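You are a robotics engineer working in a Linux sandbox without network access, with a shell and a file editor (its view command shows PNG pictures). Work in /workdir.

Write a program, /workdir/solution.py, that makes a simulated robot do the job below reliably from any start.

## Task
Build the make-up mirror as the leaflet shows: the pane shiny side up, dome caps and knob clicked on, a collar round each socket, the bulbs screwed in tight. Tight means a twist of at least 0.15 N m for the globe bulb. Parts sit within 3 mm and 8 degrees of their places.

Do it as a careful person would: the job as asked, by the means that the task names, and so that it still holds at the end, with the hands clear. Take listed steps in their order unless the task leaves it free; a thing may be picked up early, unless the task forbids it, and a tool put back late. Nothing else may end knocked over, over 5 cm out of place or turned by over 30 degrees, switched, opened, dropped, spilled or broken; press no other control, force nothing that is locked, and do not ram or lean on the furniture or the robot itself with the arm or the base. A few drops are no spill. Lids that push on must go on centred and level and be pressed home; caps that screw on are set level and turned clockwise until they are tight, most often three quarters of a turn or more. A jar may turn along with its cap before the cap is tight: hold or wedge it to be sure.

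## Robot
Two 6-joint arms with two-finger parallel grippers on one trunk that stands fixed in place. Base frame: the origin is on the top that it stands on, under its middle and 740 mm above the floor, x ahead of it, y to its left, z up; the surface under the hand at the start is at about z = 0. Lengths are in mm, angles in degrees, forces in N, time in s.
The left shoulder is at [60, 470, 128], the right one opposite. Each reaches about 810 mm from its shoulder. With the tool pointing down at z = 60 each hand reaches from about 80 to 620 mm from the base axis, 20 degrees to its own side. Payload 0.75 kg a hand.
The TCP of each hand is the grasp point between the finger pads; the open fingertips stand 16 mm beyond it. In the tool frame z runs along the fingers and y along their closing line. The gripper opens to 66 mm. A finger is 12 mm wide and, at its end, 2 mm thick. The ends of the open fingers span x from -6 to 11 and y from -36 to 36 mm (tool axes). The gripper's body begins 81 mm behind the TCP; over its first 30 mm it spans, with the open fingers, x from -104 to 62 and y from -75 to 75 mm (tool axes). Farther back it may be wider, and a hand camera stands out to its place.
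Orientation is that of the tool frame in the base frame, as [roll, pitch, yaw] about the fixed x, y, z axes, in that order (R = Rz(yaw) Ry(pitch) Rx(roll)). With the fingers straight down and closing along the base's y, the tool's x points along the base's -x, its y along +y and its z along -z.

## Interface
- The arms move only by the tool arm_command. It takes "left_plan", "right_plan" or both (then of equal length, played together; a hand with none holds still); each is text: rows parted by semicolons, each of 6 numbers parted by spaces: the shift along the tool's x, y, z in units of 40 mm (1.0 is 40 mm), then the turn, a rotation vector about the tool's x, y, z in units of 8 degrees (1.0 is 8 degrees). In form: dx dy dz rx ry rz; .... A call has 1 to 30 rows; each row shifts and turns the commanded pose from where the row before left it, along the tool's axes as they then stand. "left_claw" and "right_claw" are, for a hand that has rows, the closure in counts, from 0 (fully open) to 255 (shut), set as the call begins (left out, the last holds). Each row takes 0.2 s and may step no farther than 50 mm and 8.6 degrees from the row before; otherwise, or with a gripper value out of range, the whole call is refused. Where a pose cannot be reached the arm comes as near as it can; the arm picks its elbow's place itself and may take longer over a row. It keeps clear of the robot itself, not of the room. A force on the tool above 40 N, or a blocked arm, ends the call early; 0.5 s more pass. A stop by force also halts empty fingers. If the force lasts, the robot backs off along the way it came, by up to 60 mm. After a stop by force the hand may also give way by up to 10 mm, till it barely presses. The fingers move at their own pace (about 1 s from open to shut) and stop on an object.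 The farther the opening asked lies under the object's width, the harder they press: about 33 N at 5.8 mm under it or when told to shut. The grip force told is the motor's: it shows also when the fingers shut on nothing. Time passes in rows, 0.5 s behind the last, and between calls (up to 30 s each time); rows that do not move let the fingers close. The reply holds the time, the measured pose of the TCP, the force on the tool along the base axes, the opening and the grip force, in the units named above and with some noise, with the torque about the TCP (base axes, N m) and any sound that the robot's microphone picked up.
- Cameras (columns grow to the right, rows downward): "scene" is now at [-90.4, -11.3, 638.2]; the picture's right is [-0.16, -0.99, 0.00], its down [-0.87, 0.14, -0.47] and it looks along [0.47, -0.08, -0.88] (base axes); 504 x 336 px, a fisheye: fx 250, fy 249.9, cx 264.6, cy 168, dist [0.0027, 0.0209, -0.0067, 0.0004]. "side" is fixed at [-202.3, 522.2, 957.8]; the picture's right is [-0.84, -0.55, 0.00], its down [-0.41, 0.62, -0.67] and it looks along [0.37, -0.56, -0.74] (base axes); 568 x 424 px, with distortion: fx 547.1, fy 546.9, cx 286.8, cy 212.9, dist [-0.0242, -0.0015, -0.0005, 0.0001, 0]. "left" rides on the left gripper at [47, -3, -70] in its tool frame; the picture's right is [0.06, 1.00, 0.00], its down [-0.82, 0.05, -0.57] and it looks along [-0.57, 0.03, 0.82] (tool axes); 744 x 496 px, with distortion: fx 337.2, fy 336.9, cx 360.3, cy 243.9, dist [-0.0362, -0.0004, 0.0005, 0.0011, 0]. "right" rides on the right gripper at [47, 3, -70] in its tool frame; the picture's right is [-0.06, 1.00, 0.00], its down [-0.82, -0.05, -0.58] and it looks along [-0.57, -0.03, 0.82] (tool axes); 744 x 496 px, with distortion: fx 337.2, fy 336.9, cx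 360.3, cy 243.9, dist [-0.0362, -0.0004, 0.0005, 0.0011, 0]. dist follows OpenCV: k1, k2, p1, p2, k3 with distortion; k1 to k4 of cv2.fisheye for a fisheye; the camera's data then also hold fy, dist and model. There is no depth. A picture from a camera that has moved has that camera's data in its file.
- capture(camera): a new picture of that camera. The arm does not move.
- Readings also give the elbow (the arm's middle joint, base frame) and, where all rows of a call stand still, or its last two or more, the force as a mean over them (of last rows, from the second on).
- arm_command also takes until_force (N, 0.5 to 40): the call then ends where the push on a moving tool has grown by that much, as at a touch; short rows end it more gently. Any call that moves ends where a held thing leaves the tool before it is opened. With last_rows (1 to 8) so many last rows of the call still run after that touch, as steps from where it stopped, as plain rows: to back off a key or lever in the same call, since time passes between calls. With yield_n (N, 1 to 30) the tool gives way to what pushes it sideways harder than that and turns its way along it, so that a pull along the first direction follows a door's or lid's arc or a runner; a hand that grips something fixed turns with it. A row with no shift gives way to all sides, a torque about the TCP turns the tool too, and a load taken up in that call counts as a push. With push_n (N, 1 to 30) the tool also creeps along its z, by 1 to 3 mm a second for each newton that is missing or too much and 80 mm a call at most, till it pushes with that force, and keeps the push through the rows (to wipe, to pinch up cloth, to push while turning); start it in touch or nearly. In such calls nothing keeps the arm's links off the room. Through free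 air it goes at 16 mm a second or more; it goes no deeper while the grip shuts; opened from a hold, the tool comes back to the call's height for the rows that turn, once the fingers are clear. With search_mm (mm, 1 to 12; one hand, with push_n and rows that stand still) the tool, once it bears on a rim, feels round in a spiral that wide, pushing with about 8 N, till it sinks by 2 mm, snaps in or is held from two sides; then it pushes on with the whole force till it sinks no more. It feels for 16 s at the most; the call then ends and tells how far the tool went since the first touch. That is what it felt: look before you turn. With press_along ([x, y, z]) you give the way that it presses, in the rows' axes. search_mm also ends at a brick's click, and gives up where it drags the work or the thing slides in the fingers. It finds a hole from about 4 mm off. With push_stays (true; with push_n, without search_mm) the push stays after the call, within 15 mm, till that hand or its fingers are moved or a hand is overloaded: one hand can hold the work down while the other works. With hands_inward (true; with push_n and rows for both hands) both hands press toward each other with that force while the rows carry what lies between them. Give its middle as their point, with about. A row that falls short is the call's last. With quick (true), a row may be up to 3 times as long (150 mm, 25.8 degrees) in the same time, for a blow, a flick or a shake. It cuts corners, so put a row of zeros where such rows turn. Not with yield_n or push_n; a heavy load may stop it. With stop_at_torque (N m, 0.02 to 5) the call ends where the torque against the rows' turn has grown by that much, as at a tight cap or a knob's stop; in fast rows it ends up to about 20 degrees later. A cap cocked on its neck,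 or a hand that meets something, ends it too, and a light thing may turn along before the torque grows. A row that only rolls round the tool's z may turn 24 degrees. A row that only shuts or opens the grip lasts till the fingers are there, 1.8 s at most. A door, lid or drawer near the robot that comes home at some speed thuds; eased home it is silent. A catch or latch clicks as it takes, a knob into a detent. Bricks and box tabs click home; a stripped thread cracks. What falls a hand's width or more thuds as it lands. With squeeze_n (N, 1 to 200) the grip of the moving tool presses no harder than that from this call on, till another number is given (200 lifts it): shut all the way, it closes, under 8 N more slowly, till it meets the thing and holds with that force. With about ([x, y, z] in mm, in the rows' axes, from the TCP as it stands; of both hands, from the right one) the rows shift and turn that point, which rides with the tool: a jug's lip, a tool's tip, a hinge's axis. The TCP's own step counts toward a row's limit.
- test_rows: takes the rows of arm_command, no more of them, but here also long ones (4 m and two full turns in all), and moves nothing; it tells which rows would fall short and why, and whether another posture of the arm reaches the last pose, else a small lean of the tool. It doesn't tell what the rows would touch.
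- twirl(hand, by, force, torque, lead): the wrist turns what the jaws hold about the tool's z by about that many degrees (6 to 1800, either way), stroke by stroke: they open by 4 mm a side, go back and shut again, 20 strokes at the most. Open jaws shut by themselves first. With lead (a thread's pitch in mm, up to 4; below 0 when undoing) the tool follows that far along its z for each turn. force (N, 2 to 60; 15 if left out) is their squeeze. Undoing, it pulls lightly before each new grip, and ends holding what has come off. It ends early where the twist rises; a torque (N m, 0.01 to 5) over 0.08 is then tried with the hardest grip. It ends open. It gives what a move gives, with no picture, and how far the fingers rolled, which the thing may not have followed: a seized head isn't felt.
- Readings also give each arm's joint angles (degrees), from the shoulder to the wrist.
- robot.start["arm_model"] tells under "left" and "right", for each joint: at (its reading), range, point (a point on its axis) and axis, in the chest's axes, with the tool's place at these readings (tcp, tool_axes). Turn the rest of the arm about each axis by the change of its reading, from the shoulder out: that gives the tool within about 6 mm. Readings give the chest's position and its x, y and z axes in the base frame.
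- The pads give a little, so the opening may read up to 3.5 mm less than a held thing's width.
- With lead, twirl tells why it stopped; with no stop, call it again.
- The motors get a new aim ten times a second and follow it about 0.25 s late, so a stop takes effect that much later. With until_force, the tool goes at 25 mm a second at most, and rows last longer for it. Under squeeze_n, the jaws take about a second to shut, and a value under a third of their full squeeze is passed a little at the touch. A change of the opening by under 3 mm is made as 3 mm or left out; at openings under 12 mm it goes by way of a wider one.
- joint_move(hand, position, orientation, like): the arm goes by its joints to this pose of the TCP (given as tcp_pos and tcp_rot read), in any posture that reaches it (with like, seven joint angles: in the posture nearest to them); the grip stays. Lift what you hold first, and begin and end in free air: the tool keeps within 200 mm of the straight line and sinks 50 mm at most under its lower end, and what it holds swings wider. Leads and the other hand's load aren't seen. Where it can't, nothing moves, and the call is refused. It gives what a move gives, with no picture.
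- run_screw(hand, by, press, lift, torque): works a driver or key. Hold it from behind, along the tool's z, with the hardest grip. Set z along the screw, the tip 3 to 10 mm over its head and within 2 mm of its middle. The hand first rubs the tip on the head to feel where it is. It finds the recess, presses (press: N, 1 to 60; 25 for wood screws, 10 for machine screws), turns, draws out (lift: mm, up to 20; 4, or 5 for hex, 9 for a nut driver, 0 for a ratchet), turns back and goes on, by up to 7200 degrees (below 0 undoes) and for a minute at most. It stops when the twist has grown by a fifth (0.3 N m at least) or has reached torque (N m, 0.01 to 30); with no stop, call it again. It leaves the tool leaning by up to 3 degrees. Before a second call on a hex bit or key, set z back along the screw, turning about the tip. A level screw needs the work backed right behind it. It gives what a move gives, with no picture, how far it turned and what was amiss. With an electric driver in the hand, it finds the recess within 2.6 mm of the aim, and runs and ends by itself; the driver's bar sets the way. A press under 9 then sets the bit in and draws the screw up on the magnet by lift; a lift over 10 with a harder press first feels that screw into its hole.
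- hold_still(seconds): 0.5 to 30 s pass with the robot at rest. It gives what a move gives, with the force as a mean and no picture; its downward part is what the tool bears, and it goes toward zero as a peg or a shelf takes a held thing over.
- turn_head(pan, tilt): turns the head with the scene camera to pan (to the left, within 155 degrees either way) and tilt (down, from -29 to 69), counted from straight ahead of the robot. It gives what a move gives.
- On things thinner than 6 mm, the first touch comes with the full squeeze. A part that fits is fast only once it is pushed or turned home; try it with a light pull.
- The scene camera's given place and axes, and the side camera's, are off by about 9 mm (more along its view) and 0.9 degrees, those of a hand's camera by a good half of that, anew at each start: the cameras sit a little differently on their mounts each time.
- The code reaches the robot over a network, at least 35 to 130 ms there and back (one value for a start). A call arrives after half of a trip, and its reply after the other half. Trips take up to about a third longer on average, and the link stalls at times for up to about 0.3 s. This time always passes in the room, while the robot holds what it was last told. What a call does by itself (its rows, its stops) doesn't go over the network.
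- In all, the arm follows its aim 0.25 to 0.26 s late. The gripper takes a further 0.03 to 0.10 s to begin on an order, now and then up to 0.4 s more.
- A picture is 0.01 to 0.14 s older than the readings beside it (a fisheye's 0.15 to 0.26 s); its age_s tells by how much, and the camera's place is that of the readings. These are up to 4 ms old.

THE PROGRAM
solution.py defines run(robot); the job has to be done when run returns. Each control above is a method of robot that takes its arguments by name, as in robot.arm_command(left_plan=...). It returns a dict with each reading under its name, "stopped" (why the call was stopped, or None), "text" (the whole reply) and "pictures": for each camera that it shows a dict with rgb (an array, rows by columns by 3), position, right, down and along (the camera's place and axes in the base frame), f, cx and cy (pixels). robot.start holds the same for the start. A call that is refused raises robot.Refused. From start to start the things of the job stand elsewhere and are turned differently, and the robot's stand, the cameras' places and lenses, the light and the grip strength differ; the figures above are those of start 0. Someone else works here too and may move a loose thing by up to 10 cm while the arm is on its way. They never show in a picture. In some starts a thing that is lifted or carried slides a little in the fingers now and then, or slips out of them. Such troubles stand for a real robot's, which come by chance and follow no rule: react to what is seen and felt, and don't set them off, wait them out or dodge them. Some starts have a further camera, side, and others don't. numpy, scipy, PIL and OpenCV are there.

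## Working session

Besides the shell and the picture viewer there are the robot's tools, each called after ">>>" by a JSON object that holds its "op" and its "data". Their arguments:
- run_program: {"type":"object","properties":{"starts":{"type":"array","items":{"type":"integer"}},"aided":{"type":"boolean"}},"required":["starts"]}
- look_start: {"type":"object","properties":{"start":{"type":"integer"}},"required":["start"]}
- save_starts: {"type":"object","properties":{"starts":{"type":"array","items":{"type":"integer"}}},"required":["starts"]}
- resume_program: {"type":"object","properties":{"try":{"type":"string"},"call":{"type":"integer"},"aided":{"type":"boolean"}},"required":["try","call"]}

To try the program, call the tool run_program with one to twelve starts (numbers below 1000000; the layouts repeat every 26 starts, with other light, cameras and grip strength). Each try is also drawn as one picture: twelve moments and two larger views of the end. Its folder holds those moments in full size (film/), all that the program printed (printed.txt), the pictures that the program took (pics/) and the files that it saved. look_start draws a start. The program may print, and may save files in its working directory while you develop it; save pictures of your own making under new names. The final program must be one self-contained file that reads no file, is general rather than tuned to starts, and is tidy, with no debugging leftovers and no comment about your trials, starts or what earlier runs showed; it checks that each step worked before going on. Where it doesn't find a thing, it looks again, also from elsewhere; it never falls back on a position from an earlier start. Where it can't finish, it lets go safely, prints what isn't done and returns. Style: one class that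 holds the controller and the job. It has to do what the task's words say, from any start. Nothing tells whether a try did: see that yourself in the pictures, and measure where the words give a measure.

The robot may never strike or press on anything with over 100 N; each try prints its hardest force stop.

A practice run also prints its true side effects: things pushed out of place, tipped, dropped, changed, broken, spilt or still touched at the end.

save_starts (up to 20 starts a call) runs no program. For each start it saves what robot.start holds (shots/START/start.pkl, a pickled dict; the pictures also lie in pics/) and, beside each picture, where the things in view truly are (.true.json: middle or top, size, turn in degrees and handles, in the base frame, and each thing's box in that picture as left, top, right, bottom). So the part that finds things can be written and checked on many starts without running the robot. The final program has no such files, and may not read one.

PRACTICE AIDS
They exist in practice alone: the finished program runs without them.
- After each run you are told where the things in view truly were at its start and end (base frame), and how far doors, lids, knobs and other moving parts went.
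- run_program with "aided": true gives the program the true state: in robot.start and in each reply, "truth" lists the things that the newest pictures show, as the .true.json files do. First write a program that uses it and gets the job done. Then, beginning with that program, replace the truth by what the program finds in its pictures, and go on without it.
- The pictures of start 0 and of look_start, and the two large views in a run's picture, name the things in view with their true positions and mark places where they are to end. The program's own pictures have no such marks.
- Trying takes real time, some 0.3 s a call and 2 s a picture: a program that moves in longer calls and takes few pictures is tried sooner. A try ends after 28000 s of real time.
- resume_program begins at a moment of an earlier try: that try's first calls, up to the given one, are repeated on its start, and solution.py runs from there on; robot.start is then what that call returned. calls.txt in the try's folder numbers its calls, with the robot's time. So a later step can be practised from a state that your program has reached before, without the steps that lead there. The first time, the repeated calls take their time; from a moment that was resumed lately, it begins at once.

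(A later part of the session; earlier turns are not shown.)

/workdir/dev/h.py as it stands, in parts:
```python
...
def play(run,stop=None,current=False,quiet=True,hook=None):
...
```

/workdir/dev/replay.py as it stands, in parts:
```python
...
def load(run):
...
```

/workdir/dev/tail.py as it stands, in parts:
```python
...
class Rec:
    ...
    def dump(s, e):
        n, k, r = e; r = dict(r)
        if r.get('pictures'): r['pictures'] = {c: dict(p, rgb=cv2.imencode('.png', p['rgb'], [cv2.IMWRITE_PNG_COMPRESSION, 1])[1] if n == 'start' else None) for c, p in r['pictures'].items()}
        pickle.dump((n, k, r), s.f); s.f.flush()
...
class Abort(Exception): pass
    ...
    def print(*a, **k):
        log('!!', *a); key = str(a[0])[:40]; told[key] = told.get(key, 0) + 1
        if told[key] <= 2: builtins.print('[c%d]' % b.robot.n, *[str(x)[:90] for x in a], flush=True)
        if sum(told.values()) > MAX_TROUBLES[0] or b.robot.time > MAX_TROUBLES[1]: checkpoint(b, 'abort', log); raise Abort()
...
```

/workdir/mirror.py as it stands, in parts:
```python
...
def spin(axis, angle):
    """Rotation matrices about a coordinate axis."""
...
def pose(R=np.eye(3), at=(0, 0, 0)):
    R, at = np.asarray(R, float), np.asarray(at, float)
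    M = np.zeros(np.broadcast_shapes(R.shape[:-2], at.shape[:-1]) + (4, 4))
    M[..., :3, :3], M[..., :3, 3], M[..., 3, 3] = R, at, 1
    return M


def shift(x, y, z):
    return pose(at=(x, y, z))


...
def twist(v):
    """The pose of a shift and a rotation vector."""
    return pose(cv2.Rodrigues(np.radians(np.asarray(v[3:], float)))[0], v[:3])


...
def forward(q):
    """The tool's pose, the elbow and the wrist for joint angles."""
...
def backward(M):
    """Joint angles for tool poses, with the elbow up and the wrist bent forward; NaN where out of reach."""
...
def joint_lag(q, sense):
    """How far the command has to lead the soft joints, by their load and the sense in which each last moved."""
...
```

```bash
cd /workdir/dev; cat > t8.py <<'E'
from h import *
import pickle
cv2.setNumThreads(1)
out=[]
for run in sys.argv[2:]:
    def hook(m,box):
        B=m.MirrorBuilder; f=B.drive
        def d(s,arm,goals,*a,**k):
            q0=arm.q.copy(); s0=arm.sense.copy(); r=f(s,arm,goals,*a,**k)
            out.append(dict(run=run,n=box.R.n,arm=arm.name,held=None if arm.held is None else 'pane' if arm.held.kind is None else arm.held.kind.name,q0=q0,goal=np.atleast_2d(goals)[-1].copy(),s0=s0,s1=arm.sense.copy(),q1=arm.q.copy(),caller=sys._getframe(2).f_code.co_name)); return r
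        B.drive=d
    play(run,stop=420,hook=hook)
pickle.dump(out,open(sys.argv[1],'wb'))
E
(python t8.py /workdir/tmp/drv1.pkl 017_start{26,27,28,29,30} 016_start6 016_start24 & python t8.py /workdir/tmp/drv2.pkl 017_start{32,33,34,35,36,37} 016_start0 016_start17; wait)
cat > t9.py <<'E'
from h import *
import pickle
D=pickle.load(open('/workdir/tmp/drv1.pkl','rb'))+pickle.load(open('/workdir/tmp/drv2.pkl','rb'))
D=[d for d in D if d['caller']=='settle' and abs(d['goal']-d['q0']).max()<2.5]; print(len(D))
for key in sorted(set((d['run'],d['arm'],d['held']=='pane') for d in D)):
    S=[d for d in D if (d['run'],d['arm'],d['held']=='pane')==key]
    if len(S)<5: continue
    o=np.array([(d['q1']-d['goal'])*d['s1'] for d in S]); rev=np.array([d['s0']!=d['s1'] for d in S]); mv=np.array([abs(d['goal']-d['q0'])>.04 for d in S])
    f=lambda M:' '.join('%5.2f/%.2f'%(o[M[:,j],j].mean(),o[M[:,j],j].std()) if M[:,j].sum()>1 else '     -    ' for j in (0,1,2,4))
    print(key[0][4:],key[1][0],int(key[2]),'%3d'%len(S),'rev',f(rev),'| same',f(mv&~rev))
for d in D:
    if d['run']=='017_start37' and d['n']<93 and d['held']: print(d['n'],(d['goal']-d['q0'])[1:3],(d['q1']-d['q0'])[1:3],d['s0'][1:3])
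E
python t9.py
```

```text
358
start0 l 0  22 rev -0.02/0.04 -0.10/0.12  0.30/0.53  0.04/0.23 | same -0.03/0.06  0.09/0.25  0.37/0.52  0.22/0.44
start0 l 1   8 rev      -     -0.10/0.03 -0.15/0.15 -0.15/0.15 | same -0.01/0.04 -0.07/0.10  0.12/0.12  0.13/0.07
start0 r 0  44 rev -0.09/0.06 -0.05/0.16  0.10/0.19  0.11/0.23 | same  0.02/0.13  0.09/0.10  0.21/0.26  0.08/0.22
start17 l 0   9 rev -0.10/0.05 -0.05/0.16 -0.04/0.14 -0.03/0.15 | same -0.02/0.07  0.04/0.14  0.10/0.17  0.03/0.16
start17 l 1   7 rev  0.02/0.09 -0.04/0.08 -0.14/0.02 -0.03/0.13 | same  0.01/0.05 -0.08/0.11  0.07/0.10  0.11/0.05
start17 r 0  19 rev -0.02/0.28 -0.04/0.08 -0.05/0.37 -0.03/0.32 | same  0.23/0.48  0.17/0.20  0.16/0.17  0.08/0.33
start24 l 0   6 rev -0.08/0.03 -0.09/0.01  0.09/0.06  0.04/0.18 | same  0.01/0.07  0.02/0.14      -     -0.00/0.04
start24 l 1   9 rev -0.05/0.09 -0.19/0.11  0.14/0.07 -0.08/0.21 | same  0.01/0.11  0.19/0.06      -      0.10/0.17
start24 r 0  26 rev -0.11/0.07 -0.06/0.09  0.16/0.18  0.06/0.23 | same -0.03/0.04 -0.05/0.10 -0.00/0.13  0.01/0.16
start6 l 0  23 rev -0.02/0.09 -0.07/0.11  0.31/0.19  0.22/0.23 | same  0.03/0.05  0.04/0.09 -0.02/0.16 -0.03/0.19
start6 l 1  10 rev      -     -0.02/0.01  0.01/0.13  0.04/0.06 | same -0.06/0.06 -0.01/0.03  0.06/0.13 -0.02/0.05
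start6 r 0  26 rev -0.04/0.06 -0.12/0.09  0.11/0.23  0.04/0.29 | same  0.06/0.06  0.05/0.12  0.02/0.20  0.09/0.28
start26 l 1  11 rev      -     -0.32/0.18  0.17/0.26  0.12/0.14 | same      -     -0.03/0.11  0.01/0.04      -    
start27 l 1  11 rev      -     -0.17/0.06  0.03/0.20  0.01/0.11 | same -0.04/0.07 -0.04/0.18  0.02/0.01  0.02/0.23
start28 l 1  12 rev      -     -0.27/0.17  0.20/0.28  0.01/0.16 | same      -     -0.01/0.13  0.10/0.25 -0.03/0.23
start29 l 1  14 rev  0.03/0.10 -0.16/0.04  0.10/0.14  0.04/0.08 | same -0.02/0.06 -0.01/0.05      -      0.00/0.15
start30 l 1  18 rev -0.03/0.08 -0.12/0.14  0.02/0.07 -0.04/0.09 | same -0.04/0.07 -0.01/0.11  0.07/0.07  0.15/0.09
start32 l 1  11 rev -0.04/0.03      -      0.08/0.15 -0.05/0.11 | same -0.04/0.05 -0.05/0.09      -      0.03/0.14
start33 l 1   9 rev -0.07/0.03 -0.22/0.14 -0.07/0.08 -0.05/0.16 | same -0.01/0.07  0.04/0.11 -0.06/0.09  0.03/0.22
start34 l 1   5 rev      -     -0.15/0.06  0.05/0.08 -0.05/0.02 | same  0.03/0.02 -0.05/0.12      -      0.05/0.09
start35 l 1  17 rev      -     -0.15/0.04 -0.06/0.12 -0.03/0.14 | same      -     -0.04/0.08  0.05/0.09  0.24/0.09
start36 l 1  12 rev -0.08/0.03  0.05/0.09  0.13/0.09  0.09/0.14 | same -0.01/0.08  0.06/0.06  0.10/0.02  0.25/0.15
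start37 l 1  23 rev  0.03/0.09 -0.13/0.16  0.49/0.70  0.08/0.20 | same -0.01/0.10 -0.01/0.32  0.07/0.65  0.06/0.22
77 [ 0.1 -0.2] [ 0.11 -0.24] [1. 1.]
78 [-0.01  0.04] [ 0.23 -0.5 ] [ 1. -1.]
79 [-0.25  0.54] [-0.46  1.25] [1. 1.]
80 [ 0.21 -0.72] [-0.11 -0.78] [-1.  1.]
81 [0.32 0.07] [0.46 0.48] [ 1. -1.]
82 [-0.14 -0.41] [-0.03 -2.29] [1. 1.]
87 [-0.14  2.08] [0.03 1.36] [1. 1.]
88 [-0.17  0.72] [-0.02  1.28] [-1.  1.]
89 [-0.15 -0.56] [-0.15 -0.88] [-1.  1.]
90 [0.   0.32] [0.01 0.51] [-1. -1.]
91 [-0.01 -0.19] [ 0.01 -1.66] [-1.  1.]
92 [-0.02  1.47] [-0.09  2.64] [-1. -1.]
```

```bash
cd /workdir/dev; cat > t1.py <<'E'
from h import *
import mirror as m
L=load('017_start37'); S=m.shift(60,470,128)
def T(r):
    a,b,c=r['left_tcp_rot']; return m.pose(m.spin(2,c)@m.spin(1,b)@m.spin(0,a),r['left_tcp_pos'])
C=T(L[0][2])
for n in range(1,103):
    if L[n][0]!='arm_command' or 'left_plan' not in L[n][1]: continue
    for row in np.array([x.split() for x in L[n][1]['left_plan'].split(';')],float)*(40,40,40,8,8,8): C=C@m.twist(row)
    q=m.backward(inv(S)@T(L[n][2])); qc=m.backward(inv(S)@C)
    if n in(1,5,9,13,21,25,30) or n>62 and n<93: print(n,'q',q,'cmd-q',qc-q,'model',m.joint_lag(q,np.zeros(6))[1:5],L[n][2]['stopped'] or '')
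E
python t1.py | cut -c1-200
```

```text
1 q [ 11.66 -12.05  82.2    0.24 105.04 -50.97] cmd-q [-1.06 -0.44 -0.4   1.13  0.3  -0.88] model [-0.58 -0.47  0.03 -0.04] 
5 q [ -46.62   18.41   66.41  -21.78   88.36 -107.51] cmd-q [-0.01  0.53 -0.54 -0.14 -0.14 -0.05] model [-1.02 -0.48 -0.05 -0.01] 
9 q [-35.12 -12.13  92.42 -20.27  84.8   54.02] cmd-q [-0.36  0.86 -0.89  0.35  0.26 -0.11] model [-0.63 -0.5  -0.1  -0.07] 
13 q [-70.06  31.27  30.81  15.16 112.33 116.76] cmd-q [ 0.18  0.77 -1.66 -0.01  0.57  0.24] model [-1.1  -0.42  0.02 -0.01] 
30 q [-75.44  -7.15  81.7  -16.29 112.29 -64.93] cmd-q [ 0.37 -0.61  0.35 -0.43  0.08  0.66] model [-0.64 -0.45 -0.02  0.01] 
64 q [-23.15  11.52  64.78  12.22 109.51  71.11] cmd-q [-0.37  0.72 -1.07  0.84  0.46  0.33] model [-0.9  -0.45  0.01  0.01] 
66 q [ 35.2   18.67 126.55 -75.31  77.91  68.6 ] cmd-q [ 0.08 -0.23 -0.85  0.51 -0.58 -0.73] model [-0.77 -0.28 -0.11  0.16] 
68 q [ 34.05  24.39 125.63 -77.72  76.27  74.37] cmd-q [ 0.12 -0.32 -0.89  0.66 -0.77 -0.45] model [-0.8  -0.25 -0.1   0.17] 
69 q [ 34.05  24.4  126.07 -77.56  76.17  74.32] cmd-q [ 0.4  -0.39  0.01  0.82 -0.87 -0.39] model [-0.79 -0.24 -0.1   0.17] 
70 q [ 27.87  21.41 132.64 -84.06  72.52  76.95] cmd-q [ 0.14 -1.24 -0.    0.5  -0.94  0.06] model [-0.74 -0.23 -0.09  0.17] 
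71 q [ 29.82  23.97 130.47 -84.07  79.37  73.47] cmd-q [ 0.58 -0.28 -0.69  0.91 -0.26 -0.06] model [-0.76 -0.22 -0.09  0.18] 
72 q [ 30.09  24.04 130.32 -84.    79.51  73.3 ] cmd-q [ 0.31 -0.35 -0.53  0.84 -0.4   0.12] model [-0.76 -0.22 -0.09  0.18] 
73 q [-25.61  41.16  71.04 -69.57 104.99  38.09] cmd-q [ 0.06  0.2  -0.45 -0.32  0.47 -0.22] model [-1.19 -0.41 -0.19  0.09] 
74 q [-33.2   61.35  39.47 -71.38 114.78  28.8 ] cmd-q [ 0.01 -0.52  1.01  0.02 -0.26  0.33] model [-1.35 -0.43 -0.19  0.06] 
77 q [-33.34  61.52  39.3  -71.84 114.44  28.41] cmd-q [-0.06 -0.61  0.3  -0.67 -0.13  0.21] model [-1.35 -0.43 -0.19  0.06] 
78 q [-33.35  61.76  38.8  -72.46 114.75  28.43] cmd-q [-0.14 -0.85  1.52 -0.44 -0.08  0.69] model [-1.35 -0.43 -0.19  0.05] 
79 q [-33.61  61.3   40.06 -72.32 114.2   28.7 ] cmd-q [ 0.06 -2.25  0.72 -0.14  0.01  0.55] model [-1.35 -0.43 -0.19  0.06] 
80 q [-33.45  61.19  39.27 -72.29 114.43  28.47] cmd-q [ 0.25 -0.3   0.13 -0.07  0.37  0.42] model [-1.35 -0.43 -0.19  0.05] 
81 q [-33.43  61.65  39.75 -71.99 114.75  29.1 ] cmd-q [ 0.26 -0.43  0.4  -0.31  0.16  0.22] model [-1.35 -0.42 -0.19  0.06] 
82 q [-33.39  61.62  37.46 -72.41 114.67  27.75] cmd-q [ 0.24 -2.17  1.54 -0.38 -0.23  0.77] model [-1.35 -0.43 -0.19  0.05] 
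83 q [-33.26  58.91  36.8  -74.51 115.86  23.21] cmd-q [ 0.16 -1.55 -1.38 -0.81  0.64 -0.63] model [-1.34 -0.43 -0.2   0.04] 
84 q [-33.51  60.78  38.75 -72.66 115.17  27.6 ] cmd-q [ 0.07  0.24 -0.1  -0.34 -0.    0.1 ] model [-1.35 -0.43 -0.19  0.05] 
87 q [-33.34  60.84  40.13 -72.19 114.24  28.94] cmd-q [ 0.19 -1.59  0.59 -0.16 -0.19  0.49] model [-1.34 -0.43 -0.19  0.06] 
88 q [-33.34  60.82  41.41 -71.92 113.73  29.79] cmd-q [-0.02 -1.73  0.01 -0.25  0.12  0.08] model [-1.34 -0.42 -0.19  0.06] 
89 q [-33.33  60.67  40.53 -71.9  114.08  29.26] cmd-q [-0.07 -1.73 -0.38 -0.6   0.32 -0.1 ] model [-1.34 -0.43 -0.19  0.06] 
90 q [-33.35  60.68  41.04 -71.95 114.08  29.49] cmd-q [-0.1  -1.73  0.13 -0.65  0.01  0.11] model [-1.34 -0.43 -0.19  0.06] 
91 q [-33.38  60.69  39.38 -72.27 114.14  28.39] cmd-q [-0.1  -1.75  0.89 -0.38 -0.1   0.8 ] model [-1.35 -0.43 -0.19  0.05] 
92 q [-33.42  60.6   42.02 -71.7  113.73  30.14] cmd-q [-0.07 -1.61  0.31 -0.46  0.22  0.3 ] model [-1.34 -0.42 -0.19  0.06] 
```

```bash
cd /workdir/dev; cat > t9.py <<'E'
from h import *
import pickle, mirror as m
D=pickle.load(open('/workdir/tmp/drv1.pkl','rb'))+pickle.load(open('/workdir/tmp/drv2.pkl','rb'))
D=[d for d in D if d['caller']=='settle' and abs(d['goal']-d['q0']).max()<2.5]
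el=np.array([d['goal'][2] for d in D]); err=np.array([m.forward(d['q1'])[0][:3,3]-m.forward(d['goal'])[0][:3,3] for d in D]); eq=np.array([d['q1']-d['goal'] for d in D])
for lo,hi in (27,36),(36,42),(42,50),(50,60),(60,80),(80,160):
    k=(el>lo)&(el<hi); print(lo,hi,k.sum(),'xy',np.percentile(norm(err[k,:2],axis=1),[50,90]),'z',np.percentile(abs(err[k,2]),[50,90]),'q rms',np.sqrt((eq[k]**2).mean(0)))
k=el<48
X=np.array([np.r_[(d['goal']-d['q0'])[[1,2,4]],(d['s1']-d['s0'])[[1,2,4]]/2,d['s1'][2],1] for d in D])[k]
for j in 1,2,4:
    c=np.linalg.lstsq(X,eq[k,j],rcond=None)[0]; print(j,c,(eq[k,j]-X@c).std(),eq[k,j].std())
E
python t9.py
```

```text
Traceback (most recent call last):
  File "/workdir/dev/t9.py", line 7, in <module>
    k=(el>lo)&(el<hi); print(lo,hi,k.sum(),'xy',np.percentile(norm(err[k,:2],axis=1),[50,90]),'z',np.percentile(abs(err[k,2]),[50,90]),'q rms',np.sqrt((eq[k]**2).mean(0)))
                                                ~~~~~~~~~~~~~^^^^^^^^^^^^^^^^^^^^^^^^^^^^^^^^
IndexError: index -1 is out of bounds for axis 0 with size 0
```

```bash
cd /workdir/dev; sed -i 's/(27,36),(36,42)/(27,42)/' t9.py; python t9.py 2>&1 | tail -12
```

```text
27 42 38 xy [0.86 2.  ] z [1.24 4.74] q rms [0.06 0.23 0.67 0.2  0.28 0.42]
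42 50 37 xy [0.72 1.47] z [1.16 2.31] q rms [0.06 0.17 0.44 0.15 0.29 0.15]
50 60 34 xy [0.8  1.51] z [0.92 2.45] q rms [0.07 0.15 0.29 0.15 0.23 0.21]
60 80 40 xy [0.59 1.14] z [0.96 2.84] q rms [0.04 0.21 0.27 0.12 0.27 0.2 ]
80 160 209 xy [0.71 1.5 ] z [0.53 1.69] q rms [0.14 0.12 0.17 0.21 0.2  0.27]
1 [-0.05  0.07 -0.   -0.09 -0.01 -0.02 -0.07  0.02] 0.19793330798609743 0.21328078872842304
2 [ 0.17  0.16  0.24  0.23  0.15  0.11  0.26 -0.08] 0.4678840127093578 0.5798355874846217
4 [-0.01 -0.04 -0.07 -0.1   0.06  0.09 -0.11  0.02] 0.26052720203981206 0.28081393768833524
```

```bash
cd /workdir; wc -l src/*; cat build.py; ls exp dev runs
```

```text
   303 src/a_geometry.py
   335 src/b_vision.py
   293 src/c_motion.py
   345 src/d_seeing.py
   352 src/e_parts.py
    95 src/f_bulbs.py
   175 src/g_pane.py
   118 src/z_job.py
  2016 total
import sys,glob
s=''.join(open(f).read() for f in sorted(glob.glob('/workdir/src/*.py')))
open('/workdir/mirror.py','w').write(s)
if sys.argv[1]!='final':
    s+='\n\n'+open('/workdir/dev/tail.py').read()+'\n'+open('/workdir/exp/%s.py'%sys.argv[1]).read()
open('/workdir/solution.py','w').write(s)
dev:
G.pkl
__pycache__
a1.py
a10.py
a11.py
a12.py
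a2.py
a3.py
a4.py
a5.py
a6.py
a7.py
a8.py
a9.py
b1.py
b2.py
b3.py
ba.pkl
c1.py
c2.py
c3.py
c4.py
d1.py
d2.py
d3.py
d4.py
d5.py
d6.py
d7.py
e1.py
e2.py
e3.py
e4.py
ed.py
h.py
k1.py
kin.py
p1.py
pics.py
q1.py
q2.py
q3.py
q4.py
q5.py
q6.py
q7.py
rec.py
replay.py
t1.py
t2.py
t3.py
t4.py
t5.py
t6.py
t7.py
t8.py
t9.py
tail.py
top.py
tr.sh
views.pkl
vis.py

exp:
full.py
ins.py
keep.py
pane.py
prep.py
screw.py
search.py

runs:
003_start0
004_start17
004_start6
004_start7
005_start6
006_start6
007_start6
008_start6
009_start0
009_start11
009_start24
009_start6
010_start0
010_start6
011_start17
011_start6
012_start17
012_start6
013_start6
014_start17
015_start24
015_start6
016_start0
016_start17
016_start24
016_start6
017_start26
017_start27
017_start28
017_start29
017_start30
017_start31
017_start32
017_start33
017_start34
017_start35
017_start36
017_start37
```

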